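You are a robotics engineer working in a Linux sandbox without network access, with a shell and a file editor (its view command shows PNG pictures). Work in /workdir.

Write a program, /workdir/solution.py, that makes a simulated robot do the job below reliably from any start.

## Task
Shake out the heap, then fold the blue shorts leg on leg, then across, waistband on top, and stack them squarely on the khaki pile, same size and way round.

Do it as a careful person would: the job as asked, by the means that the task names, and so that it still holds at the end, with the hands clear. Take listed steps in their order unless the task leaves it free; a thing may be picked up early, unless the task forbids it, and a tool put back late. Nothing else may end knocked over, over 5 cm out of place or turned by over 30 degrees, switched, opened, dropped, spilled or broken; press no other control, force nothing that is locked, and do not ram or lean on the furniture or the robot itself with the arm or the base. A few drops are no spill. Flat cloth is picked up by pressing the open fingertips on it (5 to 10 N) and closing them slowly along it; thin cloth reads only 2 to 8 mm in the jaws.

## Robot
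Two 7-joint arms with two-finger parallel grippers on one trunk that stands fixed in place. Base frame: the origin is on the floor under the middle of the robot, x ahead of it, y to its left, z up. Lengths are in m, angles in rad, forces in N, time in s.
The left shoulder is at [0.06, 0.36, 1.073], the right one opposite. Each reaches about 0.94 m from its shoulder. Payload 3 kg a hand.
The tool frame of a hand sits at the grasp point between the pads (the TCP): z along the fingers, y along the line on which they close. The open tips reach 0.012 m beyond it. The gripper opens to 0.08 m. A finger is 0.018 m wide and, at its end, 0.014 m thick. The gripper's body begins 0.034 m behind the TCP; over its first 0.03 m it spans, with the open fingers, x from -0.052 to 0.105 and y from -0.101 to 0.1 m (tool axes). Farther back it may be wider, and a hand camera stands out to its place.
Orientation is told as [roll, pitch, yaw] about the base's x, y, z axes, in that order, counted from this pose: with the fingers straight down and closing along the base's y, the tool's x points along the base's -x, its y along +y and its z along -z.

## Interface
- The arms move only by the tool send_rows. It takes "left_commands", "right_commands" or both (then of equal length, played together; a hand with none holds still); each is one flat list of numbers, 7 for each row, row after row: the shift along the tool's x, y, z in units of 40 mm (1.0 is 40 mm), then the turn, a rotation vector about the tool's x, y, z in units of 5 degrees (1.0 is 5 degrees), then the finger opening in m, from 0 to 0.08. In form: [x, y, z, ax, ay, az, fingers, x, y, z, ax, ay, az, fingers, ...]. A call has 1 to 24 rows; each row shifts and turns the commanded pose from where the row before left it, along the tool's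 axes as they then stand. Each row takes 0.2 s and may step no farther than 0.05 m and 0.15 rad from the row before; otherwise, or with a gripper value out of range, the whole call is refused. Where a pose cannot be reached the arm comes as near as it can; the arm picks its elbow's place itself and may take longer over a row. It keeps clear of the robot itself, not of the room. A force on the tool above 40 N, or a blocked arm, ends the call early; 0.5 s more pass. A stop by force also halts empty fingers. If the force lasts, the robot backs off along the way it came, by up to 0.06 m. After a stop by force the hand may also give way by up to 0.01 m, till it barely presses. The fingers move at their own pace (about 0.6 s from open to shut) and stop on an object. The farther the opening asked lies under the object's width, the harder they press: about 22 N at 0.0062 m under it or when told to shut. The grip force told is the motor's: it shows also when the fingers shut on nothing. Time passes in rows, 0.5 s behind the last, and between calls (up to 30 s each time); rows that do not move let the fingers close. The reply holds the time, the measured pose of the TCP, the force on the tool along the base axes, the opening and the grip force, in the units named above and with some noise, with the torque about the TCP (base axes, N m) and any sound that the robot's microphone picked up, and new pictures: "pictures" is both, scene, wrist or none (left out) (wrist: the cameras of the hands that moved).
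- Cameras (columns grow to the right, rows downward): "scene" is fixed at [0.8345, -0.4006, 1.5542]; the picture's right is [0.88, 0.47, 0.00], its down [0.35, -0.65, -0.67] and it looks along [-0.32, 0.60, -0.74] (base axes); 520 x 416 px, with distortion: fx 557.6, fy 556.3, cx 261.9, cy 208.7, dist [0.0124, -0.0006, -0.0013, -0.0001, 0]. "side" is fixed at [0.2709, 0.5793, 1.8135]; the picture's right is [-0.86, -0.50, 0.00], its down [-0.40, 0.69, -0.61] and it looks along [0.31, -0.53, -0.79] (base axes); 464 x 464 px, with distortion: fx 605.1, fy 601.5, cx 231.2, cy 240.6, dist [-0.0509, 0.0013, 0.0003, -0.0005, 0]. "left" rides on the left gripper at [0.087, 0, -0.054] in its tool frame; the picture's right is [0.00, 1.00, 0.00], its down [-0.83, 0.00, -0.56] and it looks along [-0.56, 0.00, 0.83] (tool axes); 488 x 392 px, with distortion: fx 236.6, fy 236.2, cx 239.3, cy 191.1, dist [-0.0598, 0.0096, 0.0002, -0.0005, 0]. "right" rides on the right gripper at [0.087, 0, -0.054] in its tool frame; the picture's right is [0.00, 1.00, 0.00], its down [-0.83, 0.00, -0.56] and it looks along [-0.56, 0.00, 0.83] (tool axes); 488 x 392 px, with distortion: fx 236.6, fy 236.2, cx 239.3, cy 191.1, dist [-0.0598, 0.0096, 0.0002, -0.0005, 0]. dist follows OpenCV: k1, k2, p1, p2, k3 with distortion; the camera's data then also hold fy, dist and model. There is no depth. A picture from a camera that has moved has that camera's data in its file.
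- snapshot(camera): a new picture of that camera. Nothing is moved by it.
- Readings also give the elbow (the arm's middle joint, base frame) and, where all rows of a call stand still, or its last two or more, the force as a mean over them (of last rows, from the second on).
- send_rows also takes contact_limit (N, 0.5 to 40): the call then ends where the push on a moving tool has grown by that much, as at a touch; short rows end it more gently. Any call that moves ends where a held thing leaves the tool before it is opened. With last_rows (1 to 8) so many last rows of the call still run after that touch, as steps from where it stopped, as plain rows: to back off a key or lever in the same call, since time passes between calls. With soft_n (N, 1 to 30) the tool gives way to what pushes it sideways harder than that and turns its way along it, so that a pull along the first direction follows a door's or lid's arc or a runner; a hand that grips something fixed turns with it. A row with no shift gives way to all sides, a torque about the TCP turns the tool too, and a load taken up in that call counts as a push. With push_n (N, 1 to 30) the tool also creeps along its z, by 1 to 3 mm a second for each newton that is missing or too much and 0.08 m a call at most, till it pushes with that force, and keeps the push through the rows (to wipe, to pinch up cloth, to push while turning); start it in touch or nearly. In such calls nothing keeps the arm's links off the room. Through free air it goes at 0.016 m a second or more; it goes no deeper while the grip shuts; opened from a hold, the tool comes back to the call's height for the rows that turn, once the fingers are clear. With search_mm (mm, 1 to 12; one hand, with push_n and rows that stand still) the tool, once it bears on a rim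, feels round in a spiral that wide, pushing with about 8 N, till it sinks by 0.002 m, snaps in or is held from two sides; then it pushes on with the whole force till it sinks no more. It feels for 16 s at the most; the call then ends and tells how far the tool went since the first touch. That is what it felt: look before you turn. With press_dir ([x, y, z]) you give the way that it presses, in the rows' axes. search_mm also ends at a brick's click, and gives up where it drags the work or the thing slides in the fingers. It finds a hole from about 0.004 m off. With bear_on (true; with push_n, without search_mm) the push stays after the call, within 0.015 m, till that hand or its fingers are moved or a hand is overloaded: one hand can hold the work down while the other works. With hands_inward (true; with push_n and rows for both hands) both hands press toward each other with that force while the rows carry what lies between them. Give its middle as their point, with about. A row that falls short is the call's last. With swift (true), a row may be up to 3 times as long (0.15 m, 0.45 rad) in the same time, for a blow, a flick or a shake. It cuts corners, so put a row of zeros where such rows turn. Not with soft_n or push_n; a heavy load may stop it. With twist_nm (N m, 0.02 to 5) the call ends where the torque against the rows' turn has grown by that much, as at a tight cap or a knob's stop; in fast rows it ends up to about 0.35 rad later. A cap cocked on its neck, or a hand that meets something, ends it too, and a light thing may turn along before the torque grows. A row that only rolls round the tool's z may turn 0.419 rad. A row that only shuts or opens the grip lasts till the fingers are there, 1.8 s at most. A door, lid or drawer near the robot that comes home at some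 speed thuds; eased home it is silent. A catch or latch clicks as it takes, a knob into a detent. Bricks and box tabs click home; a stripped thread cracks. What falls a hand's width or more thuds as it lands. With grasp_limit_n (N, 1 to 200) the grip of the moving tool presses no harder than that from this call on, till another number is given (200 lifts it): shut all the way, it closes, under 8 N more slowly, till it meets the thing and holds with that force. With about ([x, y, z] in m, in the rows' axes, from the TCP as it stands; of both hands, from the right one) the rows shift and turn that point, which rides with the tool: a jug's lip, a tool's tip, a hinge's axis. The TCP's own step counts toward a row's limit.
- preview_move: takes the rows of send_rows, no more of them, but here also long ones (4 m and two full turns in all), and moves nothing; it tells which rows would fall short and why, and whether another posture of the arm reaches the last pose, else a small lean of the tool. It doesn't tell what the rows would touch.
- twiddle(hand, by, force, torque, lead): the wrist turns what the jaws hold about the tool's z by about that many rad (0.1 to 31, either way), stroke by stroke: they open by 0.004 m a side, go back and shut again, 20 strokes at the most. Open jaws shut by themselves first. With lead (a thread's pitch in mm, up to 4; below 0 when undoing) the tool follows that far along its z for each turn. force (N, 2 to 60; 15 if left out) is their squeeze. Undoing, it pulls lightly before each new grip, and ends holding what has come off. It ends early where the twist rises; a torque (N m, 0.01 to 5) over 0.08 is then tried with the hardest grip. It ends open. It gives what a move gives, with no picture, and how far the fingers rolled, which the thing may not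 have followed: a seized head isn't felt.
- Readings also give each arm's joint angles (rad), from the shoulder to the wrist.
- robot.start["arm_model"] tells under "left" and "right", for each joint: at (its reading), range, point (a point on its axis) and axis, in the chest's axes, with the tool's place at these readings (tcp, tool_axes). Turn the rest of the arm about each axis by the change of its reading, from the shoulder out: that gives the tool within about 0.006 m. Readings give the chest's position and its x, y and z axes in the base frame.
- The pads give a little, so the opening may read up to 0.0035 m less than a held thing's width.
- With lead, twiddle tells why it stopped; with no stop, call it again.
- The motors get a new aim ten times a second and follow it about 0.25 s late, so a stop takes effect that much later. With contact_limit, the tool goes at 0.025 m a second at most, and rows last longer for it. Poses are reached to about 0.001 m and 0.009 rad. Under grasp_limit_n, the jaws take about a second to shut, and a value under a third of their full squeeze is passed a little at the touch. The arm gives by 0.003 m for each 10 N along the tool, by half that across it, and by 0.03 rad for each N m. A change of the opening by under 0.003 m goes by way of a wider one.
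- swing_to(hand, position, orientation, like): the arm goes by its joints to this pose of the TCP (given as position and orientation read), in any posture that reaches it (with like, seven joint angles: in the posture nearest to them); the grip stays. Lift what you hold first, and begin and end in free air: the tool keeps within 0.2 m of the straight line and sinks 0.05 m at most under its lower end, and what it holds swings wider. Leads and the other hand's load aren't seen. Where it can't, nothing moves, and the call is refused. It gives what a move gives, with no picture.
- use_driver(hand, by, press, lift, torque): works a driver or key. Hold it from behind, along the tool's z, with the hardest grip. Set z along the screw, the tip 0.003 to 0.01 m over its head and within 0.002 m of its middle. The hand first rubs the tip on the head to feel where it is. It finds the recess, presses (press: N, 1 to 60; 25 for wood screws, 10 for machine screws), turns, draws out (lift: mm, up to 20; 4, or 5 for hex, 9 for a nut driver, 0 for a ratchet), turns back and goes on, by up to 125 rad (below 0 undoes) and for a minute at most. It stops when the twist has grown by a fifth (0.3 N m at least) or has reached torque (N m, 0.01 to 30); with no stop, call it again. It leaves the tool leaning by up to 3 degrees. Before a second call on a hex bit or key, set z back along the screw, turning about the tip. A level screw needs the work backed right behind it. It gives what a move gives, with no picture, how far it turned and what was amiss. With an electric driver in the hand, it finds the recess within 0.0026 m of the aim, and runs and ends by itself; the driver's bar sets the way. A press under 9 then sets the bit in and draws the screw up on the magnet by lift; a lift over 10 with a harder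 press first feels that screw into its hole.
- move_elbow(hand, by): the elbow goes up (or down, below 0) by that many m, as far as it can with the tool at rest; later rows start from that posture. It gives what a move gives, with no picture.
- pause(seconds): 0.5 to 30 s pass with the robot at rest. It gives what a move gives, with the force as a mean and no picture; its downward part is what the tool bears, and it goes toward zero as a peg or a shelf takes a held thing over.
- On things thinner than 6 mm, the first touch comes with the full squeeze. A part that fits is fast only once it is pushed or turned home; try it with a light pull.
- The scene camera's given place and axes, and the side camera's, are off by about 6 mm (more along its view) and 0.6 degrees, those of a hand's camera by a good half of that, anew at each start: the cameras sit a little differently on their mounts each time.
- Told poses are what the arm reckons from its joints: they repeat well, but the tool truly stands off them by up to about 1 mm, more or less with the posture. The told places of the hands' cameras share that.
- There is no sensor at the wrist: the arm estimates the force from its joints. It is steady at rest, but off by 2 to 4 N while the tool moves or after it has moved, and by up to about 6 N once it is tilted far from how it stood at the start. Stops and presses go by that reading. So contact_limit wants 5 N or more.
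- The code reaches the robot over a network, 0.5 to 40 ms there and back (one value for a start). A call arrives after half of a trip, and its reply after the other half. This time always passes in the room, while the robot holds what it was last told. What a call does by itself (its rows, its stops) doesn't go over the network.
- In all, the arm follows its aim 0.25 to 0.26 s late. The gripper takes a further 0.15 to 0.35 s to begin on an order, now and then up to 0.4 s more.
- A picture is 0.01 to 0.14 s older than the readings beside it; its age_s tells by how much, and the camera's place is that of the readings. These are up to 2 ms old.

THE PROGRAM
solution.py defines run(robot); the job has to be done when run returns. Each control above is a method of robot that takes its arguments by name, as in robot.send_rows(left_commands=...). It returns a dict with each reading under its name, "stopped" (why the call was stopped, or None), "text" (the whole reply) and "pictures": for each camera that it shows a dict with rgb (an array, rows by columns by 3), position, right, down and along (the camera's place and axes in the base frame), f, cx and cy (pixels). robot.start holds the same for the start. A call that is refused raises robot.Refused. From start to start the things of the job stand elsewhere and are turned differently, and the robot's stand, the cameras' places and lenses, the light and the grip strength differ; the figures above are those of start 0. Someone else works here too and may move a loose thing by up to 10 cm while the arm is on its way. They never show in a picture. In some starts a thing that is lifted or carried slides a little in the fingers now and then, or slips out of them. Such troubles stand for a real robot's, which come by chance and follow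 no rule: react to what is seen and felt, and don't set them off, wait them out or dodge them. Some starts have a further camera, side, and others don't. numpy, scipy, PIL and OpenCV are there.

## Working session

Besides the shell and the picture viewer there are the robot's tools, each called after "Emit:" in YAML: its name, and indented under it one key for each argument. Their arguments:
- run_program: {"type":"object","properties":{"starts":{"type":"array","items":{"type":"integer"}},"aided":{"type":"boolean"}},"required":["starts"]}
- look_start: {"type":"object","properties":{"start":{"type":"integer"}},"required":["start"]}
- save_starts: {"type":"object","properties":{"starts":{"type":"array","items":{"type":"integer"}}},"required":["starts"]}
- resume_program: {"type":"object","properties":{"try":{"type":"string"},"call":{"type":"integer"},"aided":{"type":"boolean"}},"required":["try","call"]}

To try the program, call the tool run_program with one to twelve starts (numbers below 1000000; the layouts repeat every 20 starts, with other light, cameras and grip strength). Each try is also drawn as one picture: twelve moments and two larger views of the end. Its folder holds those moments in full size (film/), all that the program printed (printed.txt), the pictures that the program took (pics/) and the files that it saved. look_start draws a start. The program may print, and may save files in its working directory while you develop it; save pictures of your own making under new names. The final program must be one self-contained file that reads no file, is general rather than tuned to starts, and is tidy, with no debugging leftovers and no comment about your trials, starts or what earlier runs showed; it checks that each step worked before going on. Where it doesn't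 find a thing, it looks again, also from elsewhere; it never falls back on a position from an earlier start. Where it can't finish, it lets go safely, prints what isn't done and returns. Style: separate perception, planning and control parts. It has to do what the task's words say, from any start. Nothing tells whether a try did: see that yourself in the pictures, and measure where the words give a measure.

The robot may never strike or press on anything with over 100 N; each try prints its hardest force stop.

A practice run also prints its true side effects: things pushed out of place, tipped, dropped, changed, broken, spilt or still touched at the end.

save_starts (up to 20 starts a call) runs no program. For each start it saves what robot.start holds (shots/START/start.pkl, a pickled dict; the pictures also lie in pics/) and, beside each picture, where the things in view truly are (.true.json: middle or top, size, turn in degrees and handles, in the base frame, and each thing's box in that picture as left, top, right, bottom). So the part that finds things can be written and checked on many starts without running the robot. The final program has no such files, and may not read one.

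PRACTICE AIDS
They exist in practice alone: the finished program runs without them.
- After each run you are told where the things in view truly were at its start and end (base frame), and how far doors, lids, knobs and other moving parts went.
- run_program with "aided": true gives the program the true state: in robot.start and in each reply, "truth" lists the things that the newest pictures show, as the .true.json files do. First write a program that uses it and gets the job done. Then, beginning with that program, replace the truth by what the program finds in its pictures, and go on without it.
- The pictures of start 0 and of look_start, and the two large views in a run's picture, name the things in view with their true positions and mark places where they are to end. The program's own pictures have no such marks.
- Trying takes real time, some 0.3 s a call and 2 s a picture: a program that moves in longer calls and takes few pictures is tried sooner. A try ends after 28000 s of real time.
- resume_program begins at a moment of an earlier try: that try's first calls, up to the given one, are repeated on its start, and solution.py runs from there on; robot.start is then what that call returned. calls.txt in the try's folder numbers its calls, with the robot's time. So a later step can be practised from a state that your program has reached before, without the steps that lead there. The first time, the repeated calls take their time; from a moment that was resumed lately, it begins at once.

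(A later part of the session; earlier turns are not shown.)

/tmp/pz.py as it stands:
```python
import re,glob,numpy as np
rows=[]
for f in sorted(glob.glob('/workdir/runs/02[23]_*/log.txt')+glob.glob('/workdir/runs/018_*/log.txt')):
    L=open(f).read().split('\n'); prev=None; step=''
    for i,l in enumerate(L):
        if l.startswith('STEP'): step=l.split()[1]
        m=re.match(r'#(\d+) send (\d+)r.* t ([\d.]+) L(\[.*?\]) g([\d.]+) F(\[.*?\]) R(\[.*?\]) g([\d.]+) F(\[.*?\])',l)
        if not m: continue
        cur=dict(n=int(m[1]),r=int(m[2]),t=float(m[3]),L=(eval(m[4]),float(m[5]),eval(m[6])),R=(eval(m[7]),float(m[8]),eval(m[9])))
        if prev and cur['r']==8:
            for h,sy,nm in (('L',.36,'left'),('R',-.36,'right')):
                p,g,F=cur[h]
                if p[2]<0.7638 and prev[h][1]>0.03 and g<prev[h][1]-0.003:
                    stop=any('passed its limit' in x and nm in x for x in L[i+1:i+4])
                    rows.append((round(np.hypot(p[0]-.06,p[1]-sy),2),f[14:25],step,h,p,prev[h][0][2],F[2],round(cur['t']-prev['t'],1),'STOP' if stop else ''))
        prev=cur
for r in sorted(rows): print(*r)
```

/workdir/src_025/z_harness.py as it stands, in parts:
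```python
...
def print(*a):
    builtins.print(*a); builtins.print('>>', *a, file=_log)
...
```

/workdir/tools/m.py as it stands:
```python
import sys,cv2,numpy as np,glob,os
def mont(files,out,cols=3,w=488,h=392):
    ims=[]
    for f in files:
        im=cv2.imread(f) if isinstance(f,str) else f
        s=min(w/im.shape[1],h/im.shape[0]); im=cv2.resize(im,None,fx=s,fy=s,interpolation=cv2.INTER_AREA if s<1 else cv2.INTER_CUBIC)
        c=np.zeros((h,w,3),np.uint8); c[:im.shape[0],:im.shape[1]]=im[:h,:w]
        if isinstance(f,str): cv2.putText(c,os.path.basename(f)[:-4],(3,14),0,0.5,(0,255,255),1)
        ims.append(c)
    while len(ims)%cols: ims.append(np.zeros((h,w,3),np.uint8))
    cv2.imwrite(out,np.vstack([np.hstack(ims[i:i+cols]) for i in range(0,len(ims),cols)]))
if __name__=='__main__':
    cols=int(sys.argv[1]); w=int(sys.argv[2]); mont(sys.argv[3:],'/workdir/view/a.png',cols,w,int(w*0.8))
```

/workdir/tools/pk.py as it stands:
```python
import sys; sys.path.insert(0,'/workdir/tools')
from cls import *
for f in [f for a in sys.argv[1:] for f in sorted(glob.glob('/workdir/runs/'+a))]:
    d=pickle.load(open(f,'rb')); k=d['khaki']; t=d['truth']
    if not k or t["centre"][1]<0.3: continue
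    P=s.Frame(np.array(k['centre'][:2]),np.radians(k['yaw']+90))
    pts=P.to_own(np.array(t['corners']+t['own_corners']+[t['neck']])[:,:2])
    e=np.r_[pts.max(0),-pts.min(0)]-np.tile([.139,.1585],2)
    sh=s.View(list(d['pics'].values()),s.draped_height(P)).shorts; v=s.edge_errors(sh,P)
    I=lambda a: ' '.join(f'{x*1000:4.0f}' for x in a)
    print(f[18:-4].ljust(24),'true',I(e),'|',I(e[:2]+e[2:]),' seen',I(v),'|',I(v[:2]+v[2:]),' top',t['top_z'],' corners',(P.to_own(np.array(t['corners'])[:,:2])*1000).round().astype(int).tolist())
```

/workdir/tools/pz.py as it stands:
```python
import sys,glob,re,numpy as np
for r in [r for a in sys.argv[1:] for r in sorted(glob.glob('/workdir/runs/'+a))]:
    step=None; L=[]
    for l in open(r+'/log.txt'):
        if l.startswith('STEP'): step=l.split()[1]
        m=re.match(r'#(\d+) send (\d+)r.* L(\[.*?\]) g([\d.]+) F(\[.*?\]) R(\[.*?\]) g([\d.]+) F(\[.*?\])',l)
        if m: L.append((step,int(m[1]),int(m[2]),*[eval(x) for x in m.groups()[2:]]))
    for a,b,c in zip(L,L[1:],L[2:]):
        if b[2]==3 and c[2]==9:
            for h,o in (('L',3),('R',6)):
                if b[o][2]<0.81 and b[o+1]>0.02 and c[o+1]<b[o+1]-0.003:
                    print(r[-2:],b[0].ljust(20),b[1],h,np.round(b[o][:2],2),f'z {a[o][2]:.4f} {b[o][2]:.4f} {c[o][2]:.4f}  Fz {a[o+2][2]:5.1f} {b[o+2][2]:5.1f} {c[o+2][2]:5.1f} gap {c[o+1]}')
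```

```bash
cd /workdir; python tools/pk.py '025_*/k*checkstack*' | cut -c1-100 | awk 'NR%3==1'; python tools/hc.py '025_*' | cut -c1-90; grep -v '^   q' runs/025_start84/log.txt | grep -v '^   T' | cut -c1-190 | sed -n '/STEP pick_up after call 1[0-9][0-9]/,$p' | head -90
```

```text
start78/k11_checkstack   true   -2  -10   -8   10 |  -10    0  seen    5   -8   -1    3 |    4   -5 
start79/k11_checkstack   true    1   -1   -9   -0 |   -8   -1  seen    7    4   -5   -5 |    2   -1 
start80/k11_checkstack   true   -5   -8  -19    5 |  -23   -3  seen   -3   -2   -4    0 |   -7   -1 
start81/k13_checkstack   true   -8  -11    4   15 |   -3    4  seen   -3   -9   11   15 |    8    6 
start82/k11_checkstack   true   -0   -3   -9   -7 |   -9   -9  seen    2   -0    3  -10 |    5  -10 
start83/k11_checkstack   true   -5  -12    8   11 |    3   -1  seen  -16  -11   18    6 |    2   -5 
start84/k12_checkstack   true   -1  -21    4  -10 |    4  -31  seen   -1  -19    6   -4 |    4  -23 
start85/k11_checkstack   true   -1    1   -9   17 |   -9   19  seen   -6    4   10   16 |    4   21 
start85/k31_checkstack   true    1    0   -5   -7 |   -5   -6  seen   -6    5    6   -5 |    0   -1 
start86/k11_checkstack   true   10   -6   -8   -2 |    3   -8  seen    8   -4    4   -4 |   12   -8 
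start87/k15_checkstack   true   -1  -11   -8   -5 |   -8  -17  seen    0  -11    6   -7 |    6  -17 
start88/k15_checkstack   true    2   -6   -9   -3 |   -7   -9  seen   11   -6    2   -2 |   14   -8 
start89/k12_checkstack   true   -1  -18   -0    3 |   -1  -14  seen   -4  -12    9    1 |    5  -11 
025_start78 half hem   29   54 waist   13    6 | pack hem  -23   53 waist   -0    2 | bott
025_start79 half hem   31   35 waist    3   19 | pack hem  -33   40 waist  -11    8 | bott
025_start80 half hem   24   55 waist  -28   25 | pack hem  -28   35 waist  -11    1 | bott
025_start81 half hem   24   47 waist   -6    8 | pack hem  -18   31 waist   -7   10 | bott
025_start82 half hem   25   24 waist   -7    0 | pack hem  -35   -1 waist   -8   -8 | bott
025_start83 half hem   28   22 waist   -1   10 | pack hem  -33   28 waist  -12   10 | bott
025_start84 half hem   17   17 waist  -16   -0 | pack hem  -23    6 waist  -16   -5 | bott
025_start85 half hem   28   40 waist  -14    5 | pack hem  -24   29 waist  -11    4 | bott
025_start86 half hem   25   42 waist  -14   15 | pack hem  -36   14 waist  -32   -1 | bott
025_start87 half hem   18   28 waist   -3   -2 | pack hem  -40   25 waist    1   -1 | bott
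025_start88 half hem   28   58 waist    3    9 | pack hem  -56   53 waist    7   13 | bott
025_start89 half hem   21   40 waist  -42   15 | pack hem  -31   28 waist   -3   11 | bott
  25   38   -9    9  -32   28   -9    4    4   13   14    8   10   16    9    6
STEP pick_up after call 127 t 304.4
#128 send 5r real 2 t 306.5 L[0.4201, 0.6013, 1.1003] g0.0797 F[-1.2, -0.1, -1.2] R[0.6925, 0.0653, 0.9223] g0.0796 F[-0.3, 1.6, -0.5]
#129 send 4r real 5 t 307.8 L[0.4197, 0.6012, 1.1006] g0.0797 F[-0.9, 1.5, 0.7] R[0.6928, 0.0648, 0.7827] g0.0595 F[-0.1, 1.0, 1.4]
#130 send 1r real 9 t 309.5 L[0.4196, 0.6011, 1.1007] g0.0797 F[-0.8, 2.3, -0.3] R[0.6927, 0.0646, 0.7641] g0.0595 F[-1.3, 0.7, 1.8]
    | stopped in row 1 (right hand): the force on the tool changed by as much as was asked; the commanded pose now lies on the row's line, as far along as the tool got
#131 send 3r real 7 t 310.6 L[0.4196, 0.6011, 1.1007] g0.0797 F[-0.3, 2.2, -0.6] R[0.6932, 0.0651, 0.7635] g0.0595 F[-1.8, -0.2, 5.6]
#132 send 9r real 53 t 319.8 L[0.4196, 0.6011, 1.1007] g0.0797 F[-0.3, 0.8, 1.7] R[0.6931, 0.066, 0.7636] g0.004 F[-0.2, 1.9, 7.0]
STEP shake_out after call 132 t 319.8
#133 send 11r real 16 t 322.5 L[0.4197, 0.6009, 1.1008] g0.0797 F[-0.6, 0.4, 0.0] R[0.4196, 0.2449, 1.5182] g0.0036 F[0.3, -0.3, -2.7]
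#134 send 4r real 15 t 325.2 L[0.4198, 0.6012, 1.1003] g0.0797 F[0.3, -0.7, 1.5] R[0.4195, 0.2455, 1.5176] g0.0036 F[0.1, -1.0, -1.9]
#135 send 15r real 23 t 329.5 L[0.4192, 0.3649, 1.0512] g0.0797 F[-0.8, 0.9, 1.8] R[0.4992, -0.1658, 1.1106] g0.0036 F[-0.7, 0.9, -1.9]
KEEP 19 shakeout after call 136
#137 send 10r real 20 t 333.0 L[0.4195, 0.6009, 1.1007] g0.0797 F[0.0, 1.5, 0.9] R[0.4193, 0.2451, 1.5184] g0.0034 F[1.6, -1.3, -1.6]
#138 send 4r real 13 t 335.5 L[0.4194, 0.6009, 1.1008] g0.0797 F[-0.8, 1.0, 0.4] R[0.4192, 0.2454, 1.5182] g0.0035 F[1.3, -1.3, -2.5]
#139 send 16r real 20 t 339.3 L[0.4192, 0.3652, 1.0516] g0.0797 F[-1.0, 2.6, 2.1] R[0.4991, -0.169, 1.0014] g0.0035 F[0.2, 2.8, 0.3]
KEEP 20 shakeout after call 140
#141 send 8r real 12 t 341.5 L[0.381, 0.1717, 0.7739] g0.0595 F[-0.6, -0.7, 9.4] R[0.4988, -0.1688, 1.0015] g0.0035 F[-0.6, 0.0, -0.7]
#142 send 3r real 6 t 342.6 L[0.3812, 0.1727, 0.7743] g0.0595 F[-1.4, 0.8, 7.7] R[0.4987, -0.1687, 1.0015] g0.0035 F[-0.5, 0.2, -1.2]
#143 send 9r real 16 t 345.6 L[0.3814, 0.1731, 0.7732] g0.0 F[-2.3, 0.2, 1.1] R[0.4988, -0.1687, 1.0015] g0.0035 F[-1.7, 0.2, -1.4]
>> Setback: the left hand holds no cloth.
#144 send 5r real 10 t 347.5 L[0.38, 0.1728, 0.881] g0.0797 F[0.4, -1.4, 0.1] R[0.4988, -0.1686, 1.0014] g0.0035 F[-0.2, 1.2, -0.5]
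STEP shake_out after call 144 t 347.5
#145 send 14r real 21 t 350.9 L[0.4187, 0.5985, 1.1032] g0.0797 F[-2.1, -0.6, 1.5] R[0.4185, 0.2432, 1.5198] g0.0032 F[1.6, -2.4, -2.5]
#146 send 4r real 14 t 353.6 L[0.4189, 0.599, 1.1029] g0.0797 F[-1.5, 0.1, 1.3] R[0.42, 0.2451, 1.5182] g0.0034 F[0.0, 1.0, -3.4]
#147 send 15r real 23 t 357.9 L[0.4182, 0.3646, 1.0517] g0.0797 F[-1.8, 0.2, 1.4] R[0.4987, -0.1662, 1.1106] g0.0034 F[0.0, 0.1, -0.7]
KEEP 21 shakeout after call 148
#149 send 10r real 21 t 361.4 L[0.4189, 0.5974, 1.1032] g0.0797 F[-0.8, 1.1, -0.3] R[0.4198, 0.2445, 1.5185] g0.0034 F[0.4, 0.5, -2.0]
#150 send 4r real 21 t 364.6 L[0.4188, 0.597, 1.1034] g0.0797 F[-0.7, -0.9, 1.6] R[0.419, 0.2448, 1.5192] g0.0034 F[0.9, -0.9, -1.2]
#151 send 16r real 27 t 369.1 L[0.4187, 0.3642, 1.0522] g0.0797 F[-1.8, 0.5, 1.7] R[0.4992, -0.1667, 1.0013] g0.0034 F[-1.0, 1.2, -0.7]
KEEP 22 shakeout after call 152
#153 send 9r real 12 t 371.6 L[0.3887, 0.1855, 0.772] g0.0597 F[1.0, 0.6, 10.6] R[0.4992, -0.1667, 1.0015] g0.0034 F[-0.2, 1.0, 0.4]
#154 send 5r real 8 t 373.2 L[0.3879, 0.1866, 0.7721] g0.0598 F[-0.5, 1.1, 7.4] R[0.4992, -0.1668, 1.0012] g0.0034 F[-0.8, 0.3, -0.3]
#155 send 9r real 44 t 381.6 L[0.3884, 0.1873, 0.7706] g0.0 F[-1.4, -0.5, 1.6] R[0.4992, -0.1668, 1.0012] g0.0034 F[-1.0, 1.2, -0.7]
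>> Setback: the left hand holds no cloth.
#156 send 5r real 15 t 384.3 L[0.3881, 0.1871, 0.8779] g0.08 F[0.3, 0.4, 0.4] R[0.4993, -0.1668, 1.0012] g0.0034 F[-1.6, 0.9, -1.0]
STEP shake_out after call 156 t 384.3
#157 send 14r real 22 t 388.5 L[0.4216, 0.5988, 1.1013] g0.08 F[-0.7, 1.4, 1.6] R[0.4197, 0.245, 1.5186] g0.0034 F[-0.3, -1.1, -2.1]
#158 send 4r real 14 t 391.1 L[0.4212, 0.5987, 1.1017] g0.08 F[-0.7, 1.2, 1.8] R[0.4193, 0.2451, 1.5177] g0.0034 F[1.2, -1.2, -2.5]
#159 send 15r real 27 t 395.4 L[0.4194, 0.3648, 1.0512] g0.08 F[-0.9, -0.3, 2.6] R[0.4986, -0.1663, 1.1121] g0.0034 F[-1.3, 1.5, -0.6]
KEEP 23 shakeout after call 160
#161 send 10r real 20 t 398.9 L[0.4212, 0.5982, 1.1021] g0.08 F[-2.0, 2.5, 0.3] R[0.4193, 0.2442, 1.5192] g0.0034 F[1.8, -0.3, -2.7]
#162 send 4r real 14 t 401.4 L[0.4213, 0.598, 1.1021] g0.08 F[0.0, 1.5, 1.7] R[0.4198, 0.2445, 1.5178] g0.0035 F[0.1, -1.3, -2.5]
#163 send 16r real 24 t 405.9 L[0.4199, 0.3653, 1.0517] g0.08 F[0.4, -0.2, 2.5] R[0.499, -0.1671, 1.0017] g0.0035 F[-1.2, 0.6, -1.0]
KEEP 24 shakeout after call 164
#165 send 9r real 15 t 408.4 L[0.3894, 0.1829, 0.7722] g0.0601 F[0.0, -0.9, 9.5] R[0.4989, -0.1672, 1.0017] g0.0035 F[-0.7, -0.1, -0.3]
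#166 send 5r real 8 t 409.9 L[0.3894, 0.1832, 0.7724] g0.0601 F[-0.3, -0.6, 8.4] R[0.4988, -0.1672, 1.0017] g0.0035 F[-0.5, 0.1, -0.8]
#167 send 9r real 50 t 419.6 L[0.3892, 0.1828, 0.7702] g0.0001 F[-1.3, 0.2, 1.2] R[0.4989, -0.1671, 1.0016] g0.0035 F[-0.4, 0.0, -0.4]
>> Setback: the left hand holds no cloth.
#168 send 5r real 13 t 421.7 L[0.3892, 0.1829, 0.8784] g0.08 F[-0.6, 1.3, -0.1] R[0.499, -0.1672, 1.0015] g0.0035 F[0.4, 1.4, 0.4]
#169 send 7r real 21 t 424.4 L[0.419, 0.5997, 1.0999] g0.08 F[-2.2, 1.7, 1.6] R[0.4989, -0.1673, 1.0016] g0.0035 F[-0.1, 0.9, -0.9]
#170 send 22r real 52 t 430.1 L[0.4189, 0.5993, 1.1] g0.08 F[-1.2, 0.2, 1.8] R[0.5002, 0.0204, 0.8593] g0.0034 F[0.6, 0.2, 1.2]
#171 send 5r real 16 t 432.7 L[0.4189, 0.5994, 1.1] g0.08 F[-0.3, 0.0, 1.6] R[0.4995, 0.0211, 0.9673] g0.0797 F[-0.1, 1.1, 0.8]
STEP assess after call 171 t 432.7
#172 send 7r real 5 t 435.4 L[0.4388, 0.3312, 1.1704] g0.08 F[0.8, -0.2, 1.2] R[0.4394, -0.0173, 1.1697] g0.0797 F[0.1, -1.2, -0.1]
KEEP 25 assessHEAP after call 174
STEP pick_up after call 174 t 435.4
>> Giving up: dev stop.
STEP return_pile after call 174 t 435.4
#175 send 5r real 2 t 437.9 L[0.4188, 0.6, 1.0999] g0.08 F[-1.7, 1.0, 0.6] R[0.4178, -0.3372, 1.1025] g0.0797 F[-1.0, 1.4, 3.5]
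>> Not done: the shorts do not lie neatly folded on the khaki pile.
```

```bash
cd /workdir; grep -v '^   q' runs/025_start84/log.txt | cut -c1-190 | head -44; echo; echo 87;  grep -v '^   q' runs/025_start87/log.txt | cut -c1-190 | sed -n '/STEP pick_up after call [1-9][0-9]/,/STEP shake_out/p' | head -50; echo 89;  grep -v '^   q' runs/025_start89/log.txt | cut -c1-190 | sed -n '/STEP spread_by_hems/,/STEP assess/p' | head -14
```

```text
   T [[0.603, 0.096, 0.752], [0.589, 0.225, 0.751], [0.473, 0.234, 0.755], [0.458, 0.078, 0.752]] neck [0.53, 0.191, 0.751] open 0.19 top 0.858
STEP assess after call 0 t 0.0
#1 send 5r real 2 t 1.6 L[0.4405, 0.3295, 1.1701] g0.08 F[0.8, -1.2, 0.6] R[0.4405, -0.0203, 1.17] g0.08 F[0.1, -0.4, -0.8]
KEEP 1 assessHEAP after call 3
STEP pick_up after call 3 t 1.6
#4 send 5r real 2 t 4.3 L[0.4204, 0.5996, 1.1011] g0.08 F[-0.2, 0.7, 0.9] R[0.5309, 0.0265, 0.9247] g0.08 F[-0.8, 2.2, 0.0]
#5 send 4r real 10 t 5.6 L[0.4204, 0.5997, 1.1012] g0.08 F[-0.4, 0.8, 1.3] R[0.5319, 0.0268, 0.785] g0.0601 F[0.0, -0.9, 0.8]
   T [[0.604, 0.096, 0.752], [0.589, 0.226, 0.751], [0.473, 0.234, 0.755], [0.458, 0.078, 0.752]] neck [0.53, 0.191, 0.752] open 0.19 top 0.84
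#6 send 1r real 25 t 7.3 L[0.4203, 0.5997, 1.1012] g0.08 F[0.1, -0.2, 1.7] R[0.5315, 0.0271, 0.767] g0.0601 F[1.0, 0.1, 3.2]
    | stopped in row 1 (right hand): the force on the tool changed by as much as was asked; the commanded pose now lies on the row's line, as far along as the tool got
   T [[0.604, 0.096, 0.752], [0.588, 0.226, 0.751], [0.473, 0.234, 0.755], [0.458, 0.078, 0.752]] neck [0.53, 0.191, 0.752] open 0.19 top 0.83
#7 send 3r real 16 t 8.4 L[0.4204, 0.5996, 1.1012] g0.08 F[0.5, -0.4, 1.8] R[0.5313, 0.0268, 0.7662] g0.0601 F[0.1, 0.5, 5.1]
   T [[0.604, 0.096, 0.752], [0.588, 0.226, 0.751], [0.473, 0.234, 0.755], [0.458, 0.077, 0.752]] neck [0.53, 0.191, 0.752] open 0.19 top 0.829
#8 send 9r real 126 t 17.0 L[0.4203, 0.5997, 1.1012] g0.08 F[-1.5, -0.1, 0.3] R[0.5316, 0.0273, 0.7662] g0.0074 F[-0.3, 1.3, 6.2]
   T [[0.598, 0.09, 0.752], [0.588, 0.226, 0.751], [0.473, 0.234, 0.755], [0.47, 0.056, 0.757]] neck [0.53, 0.191, 0.752] open 0.18 top 0.829
STEP shake_out after call 8 t 17.0
#9 send 10r real 67 t 20.3 L[0.4204, 0.5997, 1.1] g0.08 F[-0.2, -0.2, 2.6] R[0.4204, 0.2424, 1.519] g0.0072 F[1.6, -0.4, -2.5]
   T [[0.448, 0.277, 1.483], [0.426, 0.291, 1.009], [0.449, 0.188, 1.159], [0.425, 0.221, 1.459]] neck [0.472, 0.266, 1.304] open 0.1 top 1.548
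#10 send 4r real 50 t 22.9 L[0.4203, 0.6001, 1.1004] g0.08 F[-1.2, 1.1, 1.2] R[0.4204, 0.2432, 1.5182] g0.0072 F[1.5, -1.0, -2.1]
   T [[0.446, 0.277, 1.481], [0.436, 0.309, 1.004], [0.434, 0.193, 1.155], [0.422, 0.221, 1.459]] neck [0.467, 0.261, 1.294] open 0.11 top 1.547
#11 send 15r real 67 t 27.1 L[0.4192, 0.3665, 1.0498] g0.08 F[-1.5, -0.4, 0.5] R[0.5003, -0.169, 1.111] g0.007 F[0.3, 0.4, -0.5]
   T [[0.516, -0.137, 1.035], [0.487, 0.197, 0.757], [0.477, -0.158, 0.752], [0.5, -0.21, 1.046]] neck [0.557, -0.162, 0.872] open 0.24 top 1.132
   T [[0.516, -0.137, 1.035], [0.487, 0.197, 0.757], [0.477, -0.158, 0.752], [0.5, -0.21, 1.046]] neck [0.557, -0.162, 0.872] open 0.24 top 1.132
KEEP 2 shakeout after call 12
#13 send 10r real 29 t 29.7 L[0.4735, 0.1632, 0.7728] g0.0601 F[-2.7, -0.1, 11.9] R[0.4999, -0.1691, 1.1111] g0.007 F[-0.5, 2.0, -1.3]
   T [[0.515, -0.137, 1.035], [0.485, 0.195, 0.753], [0.476, -0.158, 0.752], [0.5, -0.211, 1.047]] neck [0.555, -0.166, 0.871] open 0.25 top 1.133
#14 send 3r real 11 t 30.8 L[0.4731, 0.1631, 0.7737] g0.0601 F[-0.4, 1.0, 7.4] R[0.5001, -0.1691, 1.111] g0.007 F[0.1, 2.0, -1.6]
   T [[0.515, -0.137, 1.035], [0.486, 0.195, 0.753], [0.476, -0.158, 0.751], [0.499, -0.211, 1.047]] neck [0.555, -0.165, 0.871] open 0.24 top 1.132
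#15 send 9r real 35 t 34.8 L[0.4734, 0.1629, 0.7716] g0.0 F[0.4, -0.1, 0.9] R[0.5002, -0.169, 1.111] g0.007 F[0.3, 0.9, -1.2]
   T [[0.515, -0.137, 1.035], [0.49, 0.19, 0.752], [0.476, -0.158, 0.751], [0.499, -0.211, 1.047]] neck [0.554, -0.166, 0.871] open 0.25 top 1.132
>> Setback: the left hand holds no cloth.
#16 send 5r real 24 t 37.3 L[0.4726, 0.1637, 0.8793] g0.0796 F[-1.3, 0.3, 0.8] R[0.5002, -0.1689, 1.111] g0.007 F[0.1, 0.9, -1.1]
   T [[0.515, -0.137, 1.035], [0.482, 0.195, 0.752], [0.476, -0.158, 0.752], [0.499, -0.211, 1.047]] neck [0.555, -0.165, 0.871] open 0.25 top 1.132
STEP shake_out after call 16 t 37.3
#17 send 14r real 42 t 40.7 L[0.4186, 0.6002, 1.0981] g0.0796 F[-1.0, 0.7, -0.4] R[0.4194, 0.2416, 1.5201] g0.007 F[0.3, 0.0, -1.6]
   T [[0.442, 0.279, 1.48], [0.452, 0.374, 1.008], [0.437, 0.241, 1.151], [0.455, 0.222, 1.468]] neck [0.47, 0.281, 1.285] open 0.12 top 1.547
#18 send 4r real 33 t 43.3 L[0.4187, 0.6005, 1.0978] g0.0796 F[-0.4, 0.1, 0.5] R[0.4207, 0.243, 1.5175] g0.0069 F[1.4, -1.2, -2.8]
   T [[0.442, 0.276, 1.475], [0.452, 0.312, 0.997], [0.447, 0.204, 1.153], [0.46, 0.226, 1.468]] neck [0.471, 0.265, 1.28] open 0.1 top 1.544
#19 send 15r real 46 t 47.6 L[0.4184, 0.3661, 1.0485] g0.0796 F[0.2, 1.0, 0.3] R[0.5, -0.168, 1.1107] g0.0069 F[0.0, 1.2, -0.3]
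   T [[0.511, -0.138, 1.034], [0.466, 0.196, 0.753], [0.495, -0.147, 0.751], [0.507, -0.207, 1.046]] neck [0.562, -0.161, 0.866] open 0.25 top 1.132
   T [[0.511, -0.138, 1.034], [0.466, 0.196, 0.753], [0.495, -0.147, 0.751], [0.507, -0.207, 1.046]] neck [0.562, -0.161, 0.866] open 0.25 top 1.132
KEEP 3 shakeout after call 20
#21 send 9r real 28 t 50.8 L[0.4566, 0.163, 0.7682] g0.0595 F[-1.2, 0.2, 1.1] R[0.5003, -0.1679, 1.1111] g0.0069 F[-0.9, 1.3, -2.2]
   T [[0.511, -0.138, 1.034], [0.458, 0.192, 0.751], [0.495, -0.147, 0.751], [0.507, -0.207, 1.046]] neck [0.559, -0.164, 0.866] open 0.25 top 1.132

87
STEP pick_up after call 43 t 121.5
#44 send 11r real 3 t 124.8 L[0.8174, 0.3968, 0.925] g0.0796 F[-0.4, 1.2, -0.6] R[0.4187, -0.3398, 1.1014] g0.0796 F[-0.5, 1.8, 1.6]
#45 send 4r real 2 t 126.1 L[0.8171, 0.3976, 0.7853] g0.0597 F[0.9, 0.2, -0.3] R[0.4186, -0.3397, 1.1015] g0.0796 F[-0.3, 1.0, 0.8]
#46 send 1r real 1 t 127.4 L[0.8175, 0.3971, 0.7662] g0.0597 F[1.3, 1.2, 1.0] R[0.4186, -0.3397, 1.1014] g0.0796 F[-0.6, 1.5, 0.9]
#47 send 3r real 1 t 128.6 L[0.8177, 0.3969, 0.7626] g0.0597 F[-0.3, 0.6, 5.7] R[0.4185, -0.3398, 1.1015] g0.0796 F[-0.7, 1.6, 1.0]
#48 send 9r real 10 t 130.4 L[0.8172, 0.3969, 0.7626] g0.0296 F[0.4, -0.3, 0.7] R[0.4186, -0.3397, 1.1015] g0.0796 F[-1.1, 1.4, 0.5]
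    | stopped in row 4 (left hand): the force on the tool passed its limit at 40 N (the readings are from after the stop); the commanded pose is now the measured one
   T [[0.81, -0.147, 0.77], [0.832, 0.411, 0.779], [0.41, 0.33, 0.755], [0.38, -0.048, 0.768]] neck [0.367, 0.138, 0.752] open 0.64 top 0.785
>> Setback: stopped in row 4 (left hand): the force on the tool passed its limit at 40 N (the readings are from after the stop); the commanded pose is now the measured one.
#49 send 5r real 11 t 132.9 L[0.8179, 0.3971, 0.8709] g0.0796 F[1.2, 1.1, -0.1] R[0.4187, -0.3397, 1.1014] g0.0796 F[0.2, 1.2, 1.0]
   T [[0.81, -0.147, 0.77], [0.834, 0.413, 0.778], [0.41, 0.33, 0.755], [0.38, -0.048, 0.768]] neck [0.367, 0.138, 0.752] open 0.64 top 0.785
STEP assess after call 49 t 132.9
#50 send 11r real 4 t 135.7 L[0.4405, 0.3293, 1.1694] g0.0796 F[0.5, 1.4, -0.6] R[0.4374, -0.0198, 1.1711] g0.0796 F[0.9, 0.0, 1.5]
KEEP 6 assessHEAP after call 52
STEP pick_up after call 52 t 135.7
#53 send 11r real 3 t 139.0 L[0.8022, 0.3849, 0.9245] g0.0796 F[0.7, 1.4, 0.4] R[0.4187, -0.3398, 1.1009] g0.0796 F[0.0, 0.3, 1.5]
#54 send 4r real 5 t 140.3 L[0.8024, 0.3846, 0.7839] g0.0597 F[0.1, 2.3, 0.1] R[0.4186, -0.3399, 1.101] g0.0796 F[-1.3, -0.6, 0.9]
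   T [[0.81, -0.147, 0.77], [0.835, 0.412, 0.777], [0.41, 0.33, 0.755], [0.38, -0.048, 0.768]] neck [0.367, 0.138, 0.752] open 0.64 top 0.785
#55 send 1r real 12 t 141.6 L[0.8024, 0.3849, 0.7645] g0.0597 F[1.0, 1.4, 1.0] R[0.4185, -0.3399, 1.101] g0.0796 F[-1.2, -1.1, 1.1]
   T [[0.81, -0.147, 0.77], [0.835, 0.412, 0.776], [0.41, 0.33, 0.755], [0.38, -0.048, 0.768]] neck [0.367, 0.138, 0.752] open 0.64 top 0.785
#56 send 5r real 13 t 143.2 L[0.8031, 0.3838, 0.7625] g0.0595 F[-2.4, -0.1, 8.5] R[0.4183, -0.34, 1.1011] g0.0796 F[-0.1, -1.1, 1.4]
   T [[0.81, -0.147, 0.769], [0.835, 0.412, 0.776], [0.41, 0.33, 0.755], [0.38, -0.048, 0.768]] neck [0.367, 0.138, 0.752] open 0.64 top 0.785
#57 send 9r real 18 t 145.0 L[0.8022, 0.3844, 0.7622] g0.0395 F[0.7, 1.4, 1.1] R[0.4186, -0.3399, 1.101] g0.0796 F[0.0, -0.8, 0.8]
    | stopped in row 3 (left hand): the force on the tool passed its limit at 40 N (the readings are from after the stop); the commanded pose is now the measured one
   T [[0.81, -0.147, 0.769], [0.843, 0.404, 0.773], [0.41, 0.33, 0.755], [0.38, -0.048, 0.768]] neck [0.367, 0.138, 0.752] open 0.64 top 0.785
>> Setback: stopped in row 3 (left hand): the force on the tool passed its limit at 40 N (the readings are from after the stop); the commanded pose is now the measured one.
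#58 send 5r real 16 t 147.0 L[0.8021, 0.3847, 0.8697] g0.0796 F[1.0, 1.3, -0.2] R[0.4189, -0.3398, 1.1009] g0.0796 F[-0.6, -0.2, 1.2]
   T [[0.81, -0.147, 0.769], [0.844, 0.404, 0.774], [0.41, 0.33, 0.755], [0.38, -0.048, 0.768]] neck [0.367, 0.138, 0.752] open 0.64 top 0.785
STEP assess after call 58 t 147.0
#59 send 11r real 3 t 150.5 L[0.4408, 0.3292, 1.1693] g0.0796 F[0.7, 1.1, -0.3] R[0.4365, -0.0191, 1.1698] g0.0796 F[0.5, 0.3, 2.4]
KEEP 7 assessHEAP after call 61
STEP pick_up after call 61 t 150.5
#62 send 11r real 3 t 153.8 L[0.4211, 0.6002, 1.0997] g0.0796 F[0.9, 1.9, -1.4] R[0.7821, -0.0987, 0.9259] g0.0796 F[0.2, 1.3, 2.6]
#63 send 4r real 4 t 155.1 L[0.4211, 0.5998, 1.0998] g0.0796 F[1.1, 1.5, -0.5] R[0.7831, -0.0998, 0.7857] g0.0597 F[-0.6, 0.3, 1.6]
#64 send 1r real 11 t 156.4 L[0.421, 0.5998, 1.0998] g0.0796 F[0.9, 1.9, -0.7] R[0.7831, -0.0996, 0.7665] g0.0597 F[-0.7, 1.4, 0.8]
   T [[0.809, -0.147, 0.77], [0.844, 0.404, 0.774], [0.41, 0.33, 0.755], [0.38, -0.048, 0.768]] neck [0.367, 0.138, 0.752] open 0.64 top 0.785
#65 send 5r real 15 t 158.0 L[0.4208, 0.5999, 1.0998] g0.0796 F[1.4, 1.0, -0.5] R[0.7838, -0.0998, 0.7636] g0.0599 F[-2.0, 2.3, 9.6]
   T [[0.81, -0.147, 0.769], [0.844, 0.404, 0.774], [0.41, 0.33, 0.755], [0.38, -0.048, 0.768]] neck [0.367, 0.138, 0.752] open 0.64 top 0.785
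#66 send 9r real 35 t 161.9 L[0.4208, 0.5999, 1.0999] g0.0796 F[0.7, 1.3, -0.2] R[0.7842, -0.0996, 0.764] g0.0047 F[-2.2, 1.1, 10.6]
   T [[0.819, -0.139, 0.781], [0.844, 0.404, 0.774], [0.409, 0.327, 0.755], [0.39, -0.053, 0.768]] neck [0.372, 0.133, 0.752] open 0.62 top 0.794
STEP shake_out after call 66 t 161.9
89
STEP spread_by_hems after call 31 t 75.5
#32 send 12r real 13 t 79.6 L[0.8064, 0.4343, 0.7651] g0.0595 F[-0.7, -0.2, -0.6] R[0.4321, -0.0654, 0.7677] g0.0598 F[1.1, -1.3, 0.0]
   T [[0.401, -0.075, 0.766], [0.808, 0.458, 0.769], [0.519, 0.076, 0.769], [0.796, -0.167, 0.773]] neck [0.661, -0.053, 0.756] open 0.57 top 0.784
#33 send 3r real 8 t 80.7 L[0.8068, 0.4338, 0.7624] g0.0595 F[-1.9, -1.8, 7.6] R[0.4319, -0.0655, 0.7647] g0.0597 F[1.9, -2.2, 5.5]
   T [[0.402, -0.073, 0.765], [0.808, 0.458, 0.769], [0.519, 0.076, 0.769], [0.796, -0.167, 0.773]] neck [0.661, -0.053, 0.756] open 0.57 top 0.784
#34 send 9r real 63 t 88.7 L[0.806, 0.4338, 0.7624] g0.0056 F[0.3, 0.5, 1.1] R[0.432, -0.0648, 0.7652] g0.0093 F[1.6, -0.6, 2.7]
    | stopped in row 6 (left hand): the force on the tool passed its limit at 40 N (the readings are from after the stop); the commanded pose is now the measured one
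   T [[0.407, -0.067, 0.775], [0.819, 0.448, 0.764], [0.519, 0.076, 0.769], [0.796, -0.167, 0.772]] neck [0.66, -0.054, 0.756] open 0.55 top 0.785
>> Setback: stopped in row 6 (left hand): the force on the tool passed its limit at 40 N (the readings are from after the stop); the commanded pose is now the measured one.
#35 send 5r real 14 t 91.3 L[0.8064, 0.4338, 0.8706] g0.08 F[-0.7, -0.1, -0.1] R[0.4319, -0.0655, 0.8725] g0.08 F[1.5, 0.5, 1.4]
   T [[0.399, -0.074, 0.766], [0.818, 0.452, 0.762], [0.519, 0.076, 0.768], [0.796, -0.167, 0.772]] neck [0.66, -0.054, 0.756] open 0.56 top 0.783
STEP assess after call 35 t 91.3
STEP spread_by_hems after call 38 t 94.1
#39 send 11r real 6 t 97.3 L[0.8043, 0.4269, 0.7675] g0.06 F[-0.8, 0.1, -1.3] R[0.4294, -0.0626, 0.7669] g0.06 F[-0.5, -0.4, -0.4]
```

```bash
cd /workdir; sed -i 's/if b\[2\]==3 and c\[2\]==9:/if b[2] in (3,5) and c[2]==9:/' tools/pz.py; python tools/pz.py '024_*' '025_*' > /tmp/pz.txt; python - <<'EOF'
import re
for l in open('/tmp/pz.txt'):
    m=re.search(r'z ([\d.]+) ([\d.]+) ([\d.]+) .*gap ([\d.]+)',l); z=float(m[2])
    if z<0.7637 or (z>0.769 and 'across' not in l and z<0.79): print(l.rstrip())
EOF
head -c 1500 tools/kv.py; grep -n "orientation" runs/025_start87/calls.txt | head -3; sed -n 40,50p runs/025_start87/calls.txt | cut -c1-200
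```

```text
67 spread_by_hems       33 L [0.79 0.43] z 0.7659 0.7618 0.7621  Fz   0.3   6.0   4.7 gap 0.0087
68 shake_out            14 L [0.49 0.19] z 0.7689 0.7636 0.7640  Fz  -0.5   4.3   6.1 gap 0.004
68 pick_up              35 L [0.79 0.42] z 0.7639 0.7621 0.7630  Fz   1.4   2.7   0.1 gap 0.0041
68 spread_by_hems       53 L [0.81 0.43] z 0.7677 0.7606 0.7609  Fz  -1.2   4.7  -1.6 gap 0.004
68 fold_legs            80 L [0.71 0.36] z 0.7674 0.7633 0.7637  Fz  -0.3   9.5   2.3 gap 0.0023
68 move_aside           113 L [0.65 0.58] z 0.7660 0.7611 0.7611  Fz   0.1   4.8   0.4 gap 0.0398
69 spread_by_hems       33 L [0.81 0.43] z 0.7672 0.7631 0.7622  Fz  -0.2   3.8   0.2 gap 0.0037
70 spread_by_hems       33 R [ 0.77 -0.14] z 0.7660 0.7636 0.7638  Fz  -1.0   6.9   5.5 gap 0.004
72 spread_by_hems       33 R [ 0.78 -0.12] z 0.7646 0.7634 0.7639  Fz  -0.6   6.7   4.4 gap 0.0041
73 pick_up              7 R [0.54 0.01] z 0.7646 0.7619 0.7636  Fz   1.8   3.7   3.8 gap 0.0049
74 spread_by_hems       79 R [ 0.8  -0.14] z 0.7685 0.7636 0.7637  Fz  -2.5   5.9   4.7 gap 0.0038
75 spread_by_hems       41 R [ 0.8  -0.13] z 0.7674 0.7629 0.7635  Fz  -0.2   3.6   0.9 gap 0.0044
75 move_aside           102 L [0.69 0.54] z 0.7637 0.7624 0.7625  Fz   1.5   5.2   2.0 gap 0.0042
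77 shake_out            30 R [0.54 0.1 ] z 0.7656 0.7620 0.7618  Fz   0.1   6.9   3.1 gap 0.0038
77 move_aside           98 L [0.66 0.56] z 0.7634 0.7628 0.7628  Fz  -1.0   7.2  -0.1 gap 0.0198
79 spread_by_hems       33 L [0.79 0.43] z 0.7683 0.7624 0.7647  Fz   1.6   1.5   1.5 gap 0.0028
80 spread_by_hems       33 L [0.81 0.44] z 0.7677 0.7635 0.7656  Fz   1.0   0.6   0.0 gap 0.003
81 shake_out            30 R [0.43 0.08] z 0.7678 0.7635 0.7641  Fz   0.4   5.1   1.6 gap 0.0062
81 spread_by_hems       49 R [ 0.8  -0.12] z 0.7647 0.7634 0.7635  Fz  -0.7   6.2   4.0 gap 0.0079
82 spread_by_hems       33 L [0.8  0.43] z 0.7695 0.7626 0.7643  Fz   0.6   2.8   0.0 gap 0.0035
83 spread_by_hems       33 L [0.8  0.43] z 0.7694 0.7625 0.7644  Fz  -0.2  -0.7  -0.3 gap 0.0033
84 shake_out            14 L [0.47 0.16] z 0.7728 0.7737 0.7716  Fz  11.9   7.4   0.9 gap 0.0
84 pick_up              131 R [0.69 0.07] z 0.7641 0.7635 0.7636  Fz   1.8   5.6   7.0 gap 0.004
84 shake_out            142 L [0.38 0.17] z 0.7739 0.7743 0.7732  Fz   9.4   7.7   1.1 gap 0.0
84 shake_out            154 L [0.39 0.19] z 0.7720 0.7721 0.7706  Fz  10.6   7.4   1.6 gap 0.0
84 shake_out            166 L [0.39 0.18] z 0.7722 0.7724 0.7702  Fz   9.5   8.4   1.2 gap 0.0001
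85 spread_by_hems       33 L [0.8  0.44] z 0.7637 0.7630 0.7631  Fz  -1.0   8.0   6.0 gap 0.0038
85 pick_up              154 L [0.8  0.43] z 0.7634 0.7631 0.7632  Fz   0.0   5.9   3.4 gap 0.0038
85 spread_by_hems       172 L [0.81 0.42] z 0.7664 0.7633 0.7631  Fz  -0.7   6.2   2.3 gap 0.004
87 spread_by_hems       33 L [0.81 0.43] z 0.7668 0.7627 0.7649  Fz   1.3   1.9   0.3 gap 0.0032
87 pick_up              47 L [0.82 0.4 ] z 0.7662 0.7626 0.7626  Fz   1.0   5.7   0.7 gap 0.0296
87 pick_up              56 L [0.8  0.38] z 0.7645 0.7625 0.7622  Fz   1.0   8.5   1.1 gap 0.0395
87 pick_up              65 R [ 0.78 -0.1 ] z 0.7665 0.7636 0.7640  Fz   0.8   9.6  10.6 gap 0.0047
88 spread_by_hems       79 L [0.8  0.43] z 0.7679 0.7625 0.7649  Fz   0.1   2.5   1.6 gap 0.0041
89 spread_by_hems       33 L [0.81 0.43] z 0.7651 0.7624 0.7624  Fz  -0.6   7.6   1.1 gap 0.0056
89 spread_by_hems       40 L [0.8  0.43] z 0.7675 0.7624 0.7624  Fz  -1.3   9.7   6.8 gap 0.0034
import sys,glob,pickle,os
os.chdir('/tmp')
sys.path[:0]=['/workdir/tools','/workdir/dev']
from cam import *
from m import mont
from b2 import hand_free
def mosaic(pics,z=0.754,x0=0.2,x1=0.95,y0=-0.27,y1=0.63,res=0.002):
    xs=np.arange(x1,x0,-res); ys=np.arange(y1,y0,-res); X,Y=np.meshgrid(xs,ys,indexing='ij'); P=np.stack([X,Y,np.full_like(X,z)],-1)
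    best=np.full(X.shape,1e9); out=np.zeros(X.shape+(3,),np.uint8)
    for p in pics:
        uv=proj(p,P).astype(np.float32); seen=cv2.remap(hand_free(p),uv[...,0],uv[...,1],cv2.INTER_NEAREST)>0
        seen&=((P-p['position'])@p['along'])>0.01
        d=np.where(seen,np.linalg.norm(P-p['position'],axis=-1),1e9); im=cv2.remap(p['rgb'],uv[...,0],uv[...,1],cv2.INTER_CUBIC)
        k=d<best; out[k]=im[k]; best=np.minimum(best,d)
    out=(255*(out/255.)**0.75).astype(np.uint8)
    return out,(lambda q:(int(round((y1-q[1])/res)),int(round((x1-q[0])/res))))
def show(f,cams=None,**kw):
    d=pickle.load(open(f,'rb')); tag=f.split('_')[-1][:-4]
    if cams is None: cams=['left','right']
    im,px=mosaic([d['pics'][c] for c in cams if c in d['pics']],**kw); im=im[...,::-1].copy()
    if d['truth']:
        for i,c in enumerate(d['truth']['own_corners']):
            if c[2]<0.85: cv2.circle(im,px(c),3,(0,0,255) if i<2 else (0,255,0),-1); cv2.putText(im,str(i),px(c),0,0.5,(255,255,255))
    cv2.putText(im,f.split('/')[-2][4:]+' '+f.split('/')[-1][:-4],(3,14),0,0.5,(0,255,255)); return im
if __name__=='__main__':
    cols=int(sys.argv[1]);40 119.5 s send_rows
41 121.5 s send_rows
42 121.5 s snapshot
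43 121.5 s snapshot
44 124.8 s send_rows
45 126.1 s send_rows
46 127.4 s send_rows
47 128.6 s send_rows
48 130.4 s send_rows
49 132.9 s send_rows
50 135.7 s send_rows
```

```bash
cd /workdir; python tools/kv.py 4 460 '025_start84/k02*' '025_start84/k20*' '025_start84/k22*' '025_start84/k18*' '025_start87/k04*' '025_start87/k05*' '025_start85/k2[0-1]*' '025_start88/k0[5-6]*' '025_start86/k0[4-5]*'; ls runs/025_start85 runs/025_start88 runs/025_start86 | grep pkl | tr '\n' ' '
```

```text
k01_assessHEAP.pkl k02_shakeout.pkl k03_shakeout.pkl k04_assessLAID.pkl k05_assessLAID.pkl k06_assessFLAT.pkl k07_assessHALF.pkl k08_assessHALF.pkl k09_foldacross.pkl k10_foldacross.pkl k11_checkstack.pkl k12_checkstack.pkl k13_checkstack.pkl k14_assessHALF.pkl k15_assessHEAP.pkl k16_returnpile.pkl k17_assessHEAP.pkl k18_shakeout.pkl k19_shakeout.pkl k20_shakeout.pkl k21_assessLAID.pkl k22_shakeout.pkl k23_assessLAID.pkl k24_assessLAID.pkl k25_assessFLAT.pkl k26_assessFLAT.pkl k27_assessHALF.pkl k28_assessHALF.pkl k29_foldacross.pkl k30_foldacross.pkl k31_checkstack.pkl k32_checkstack.pkl k33_checkstack.pkl k34_returnpile.pkl k01_assessHEAP.pkl k02_shakeout.pkl k03_shakeout.pkl k04_assessLAID.pkl k05_assessFLAT.pkl k06_assessFLAT.pkl k07_assessHALF.pkl k08_assessHALF.pkl k09_foldacross.pkl k10_foldacross.pkl k11_checkstack.pkl k12_checkstack.pkl k13_checkstack.pkl k14_returnpile.pkl k01_assessHEAP.pkl k02_shakeout.pkl k03_shakeout.pkl k04_assessLAID.pkl k05_assessLAID.pkl k06_assessFLAT.pkl k07_shakeout.pkl k08_assessLAID.pkl k09_assessLAID.pkl k10_assessFLAT.pkl k11_assessHALF.pkl k12_assessHALF.pkl k13_foldacross.pkl k14_foldacross.pkl k15_checkstack.pkl k16_checkstack.pkl k17_checkstack.pkl k18_returnpile.pkl 
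```

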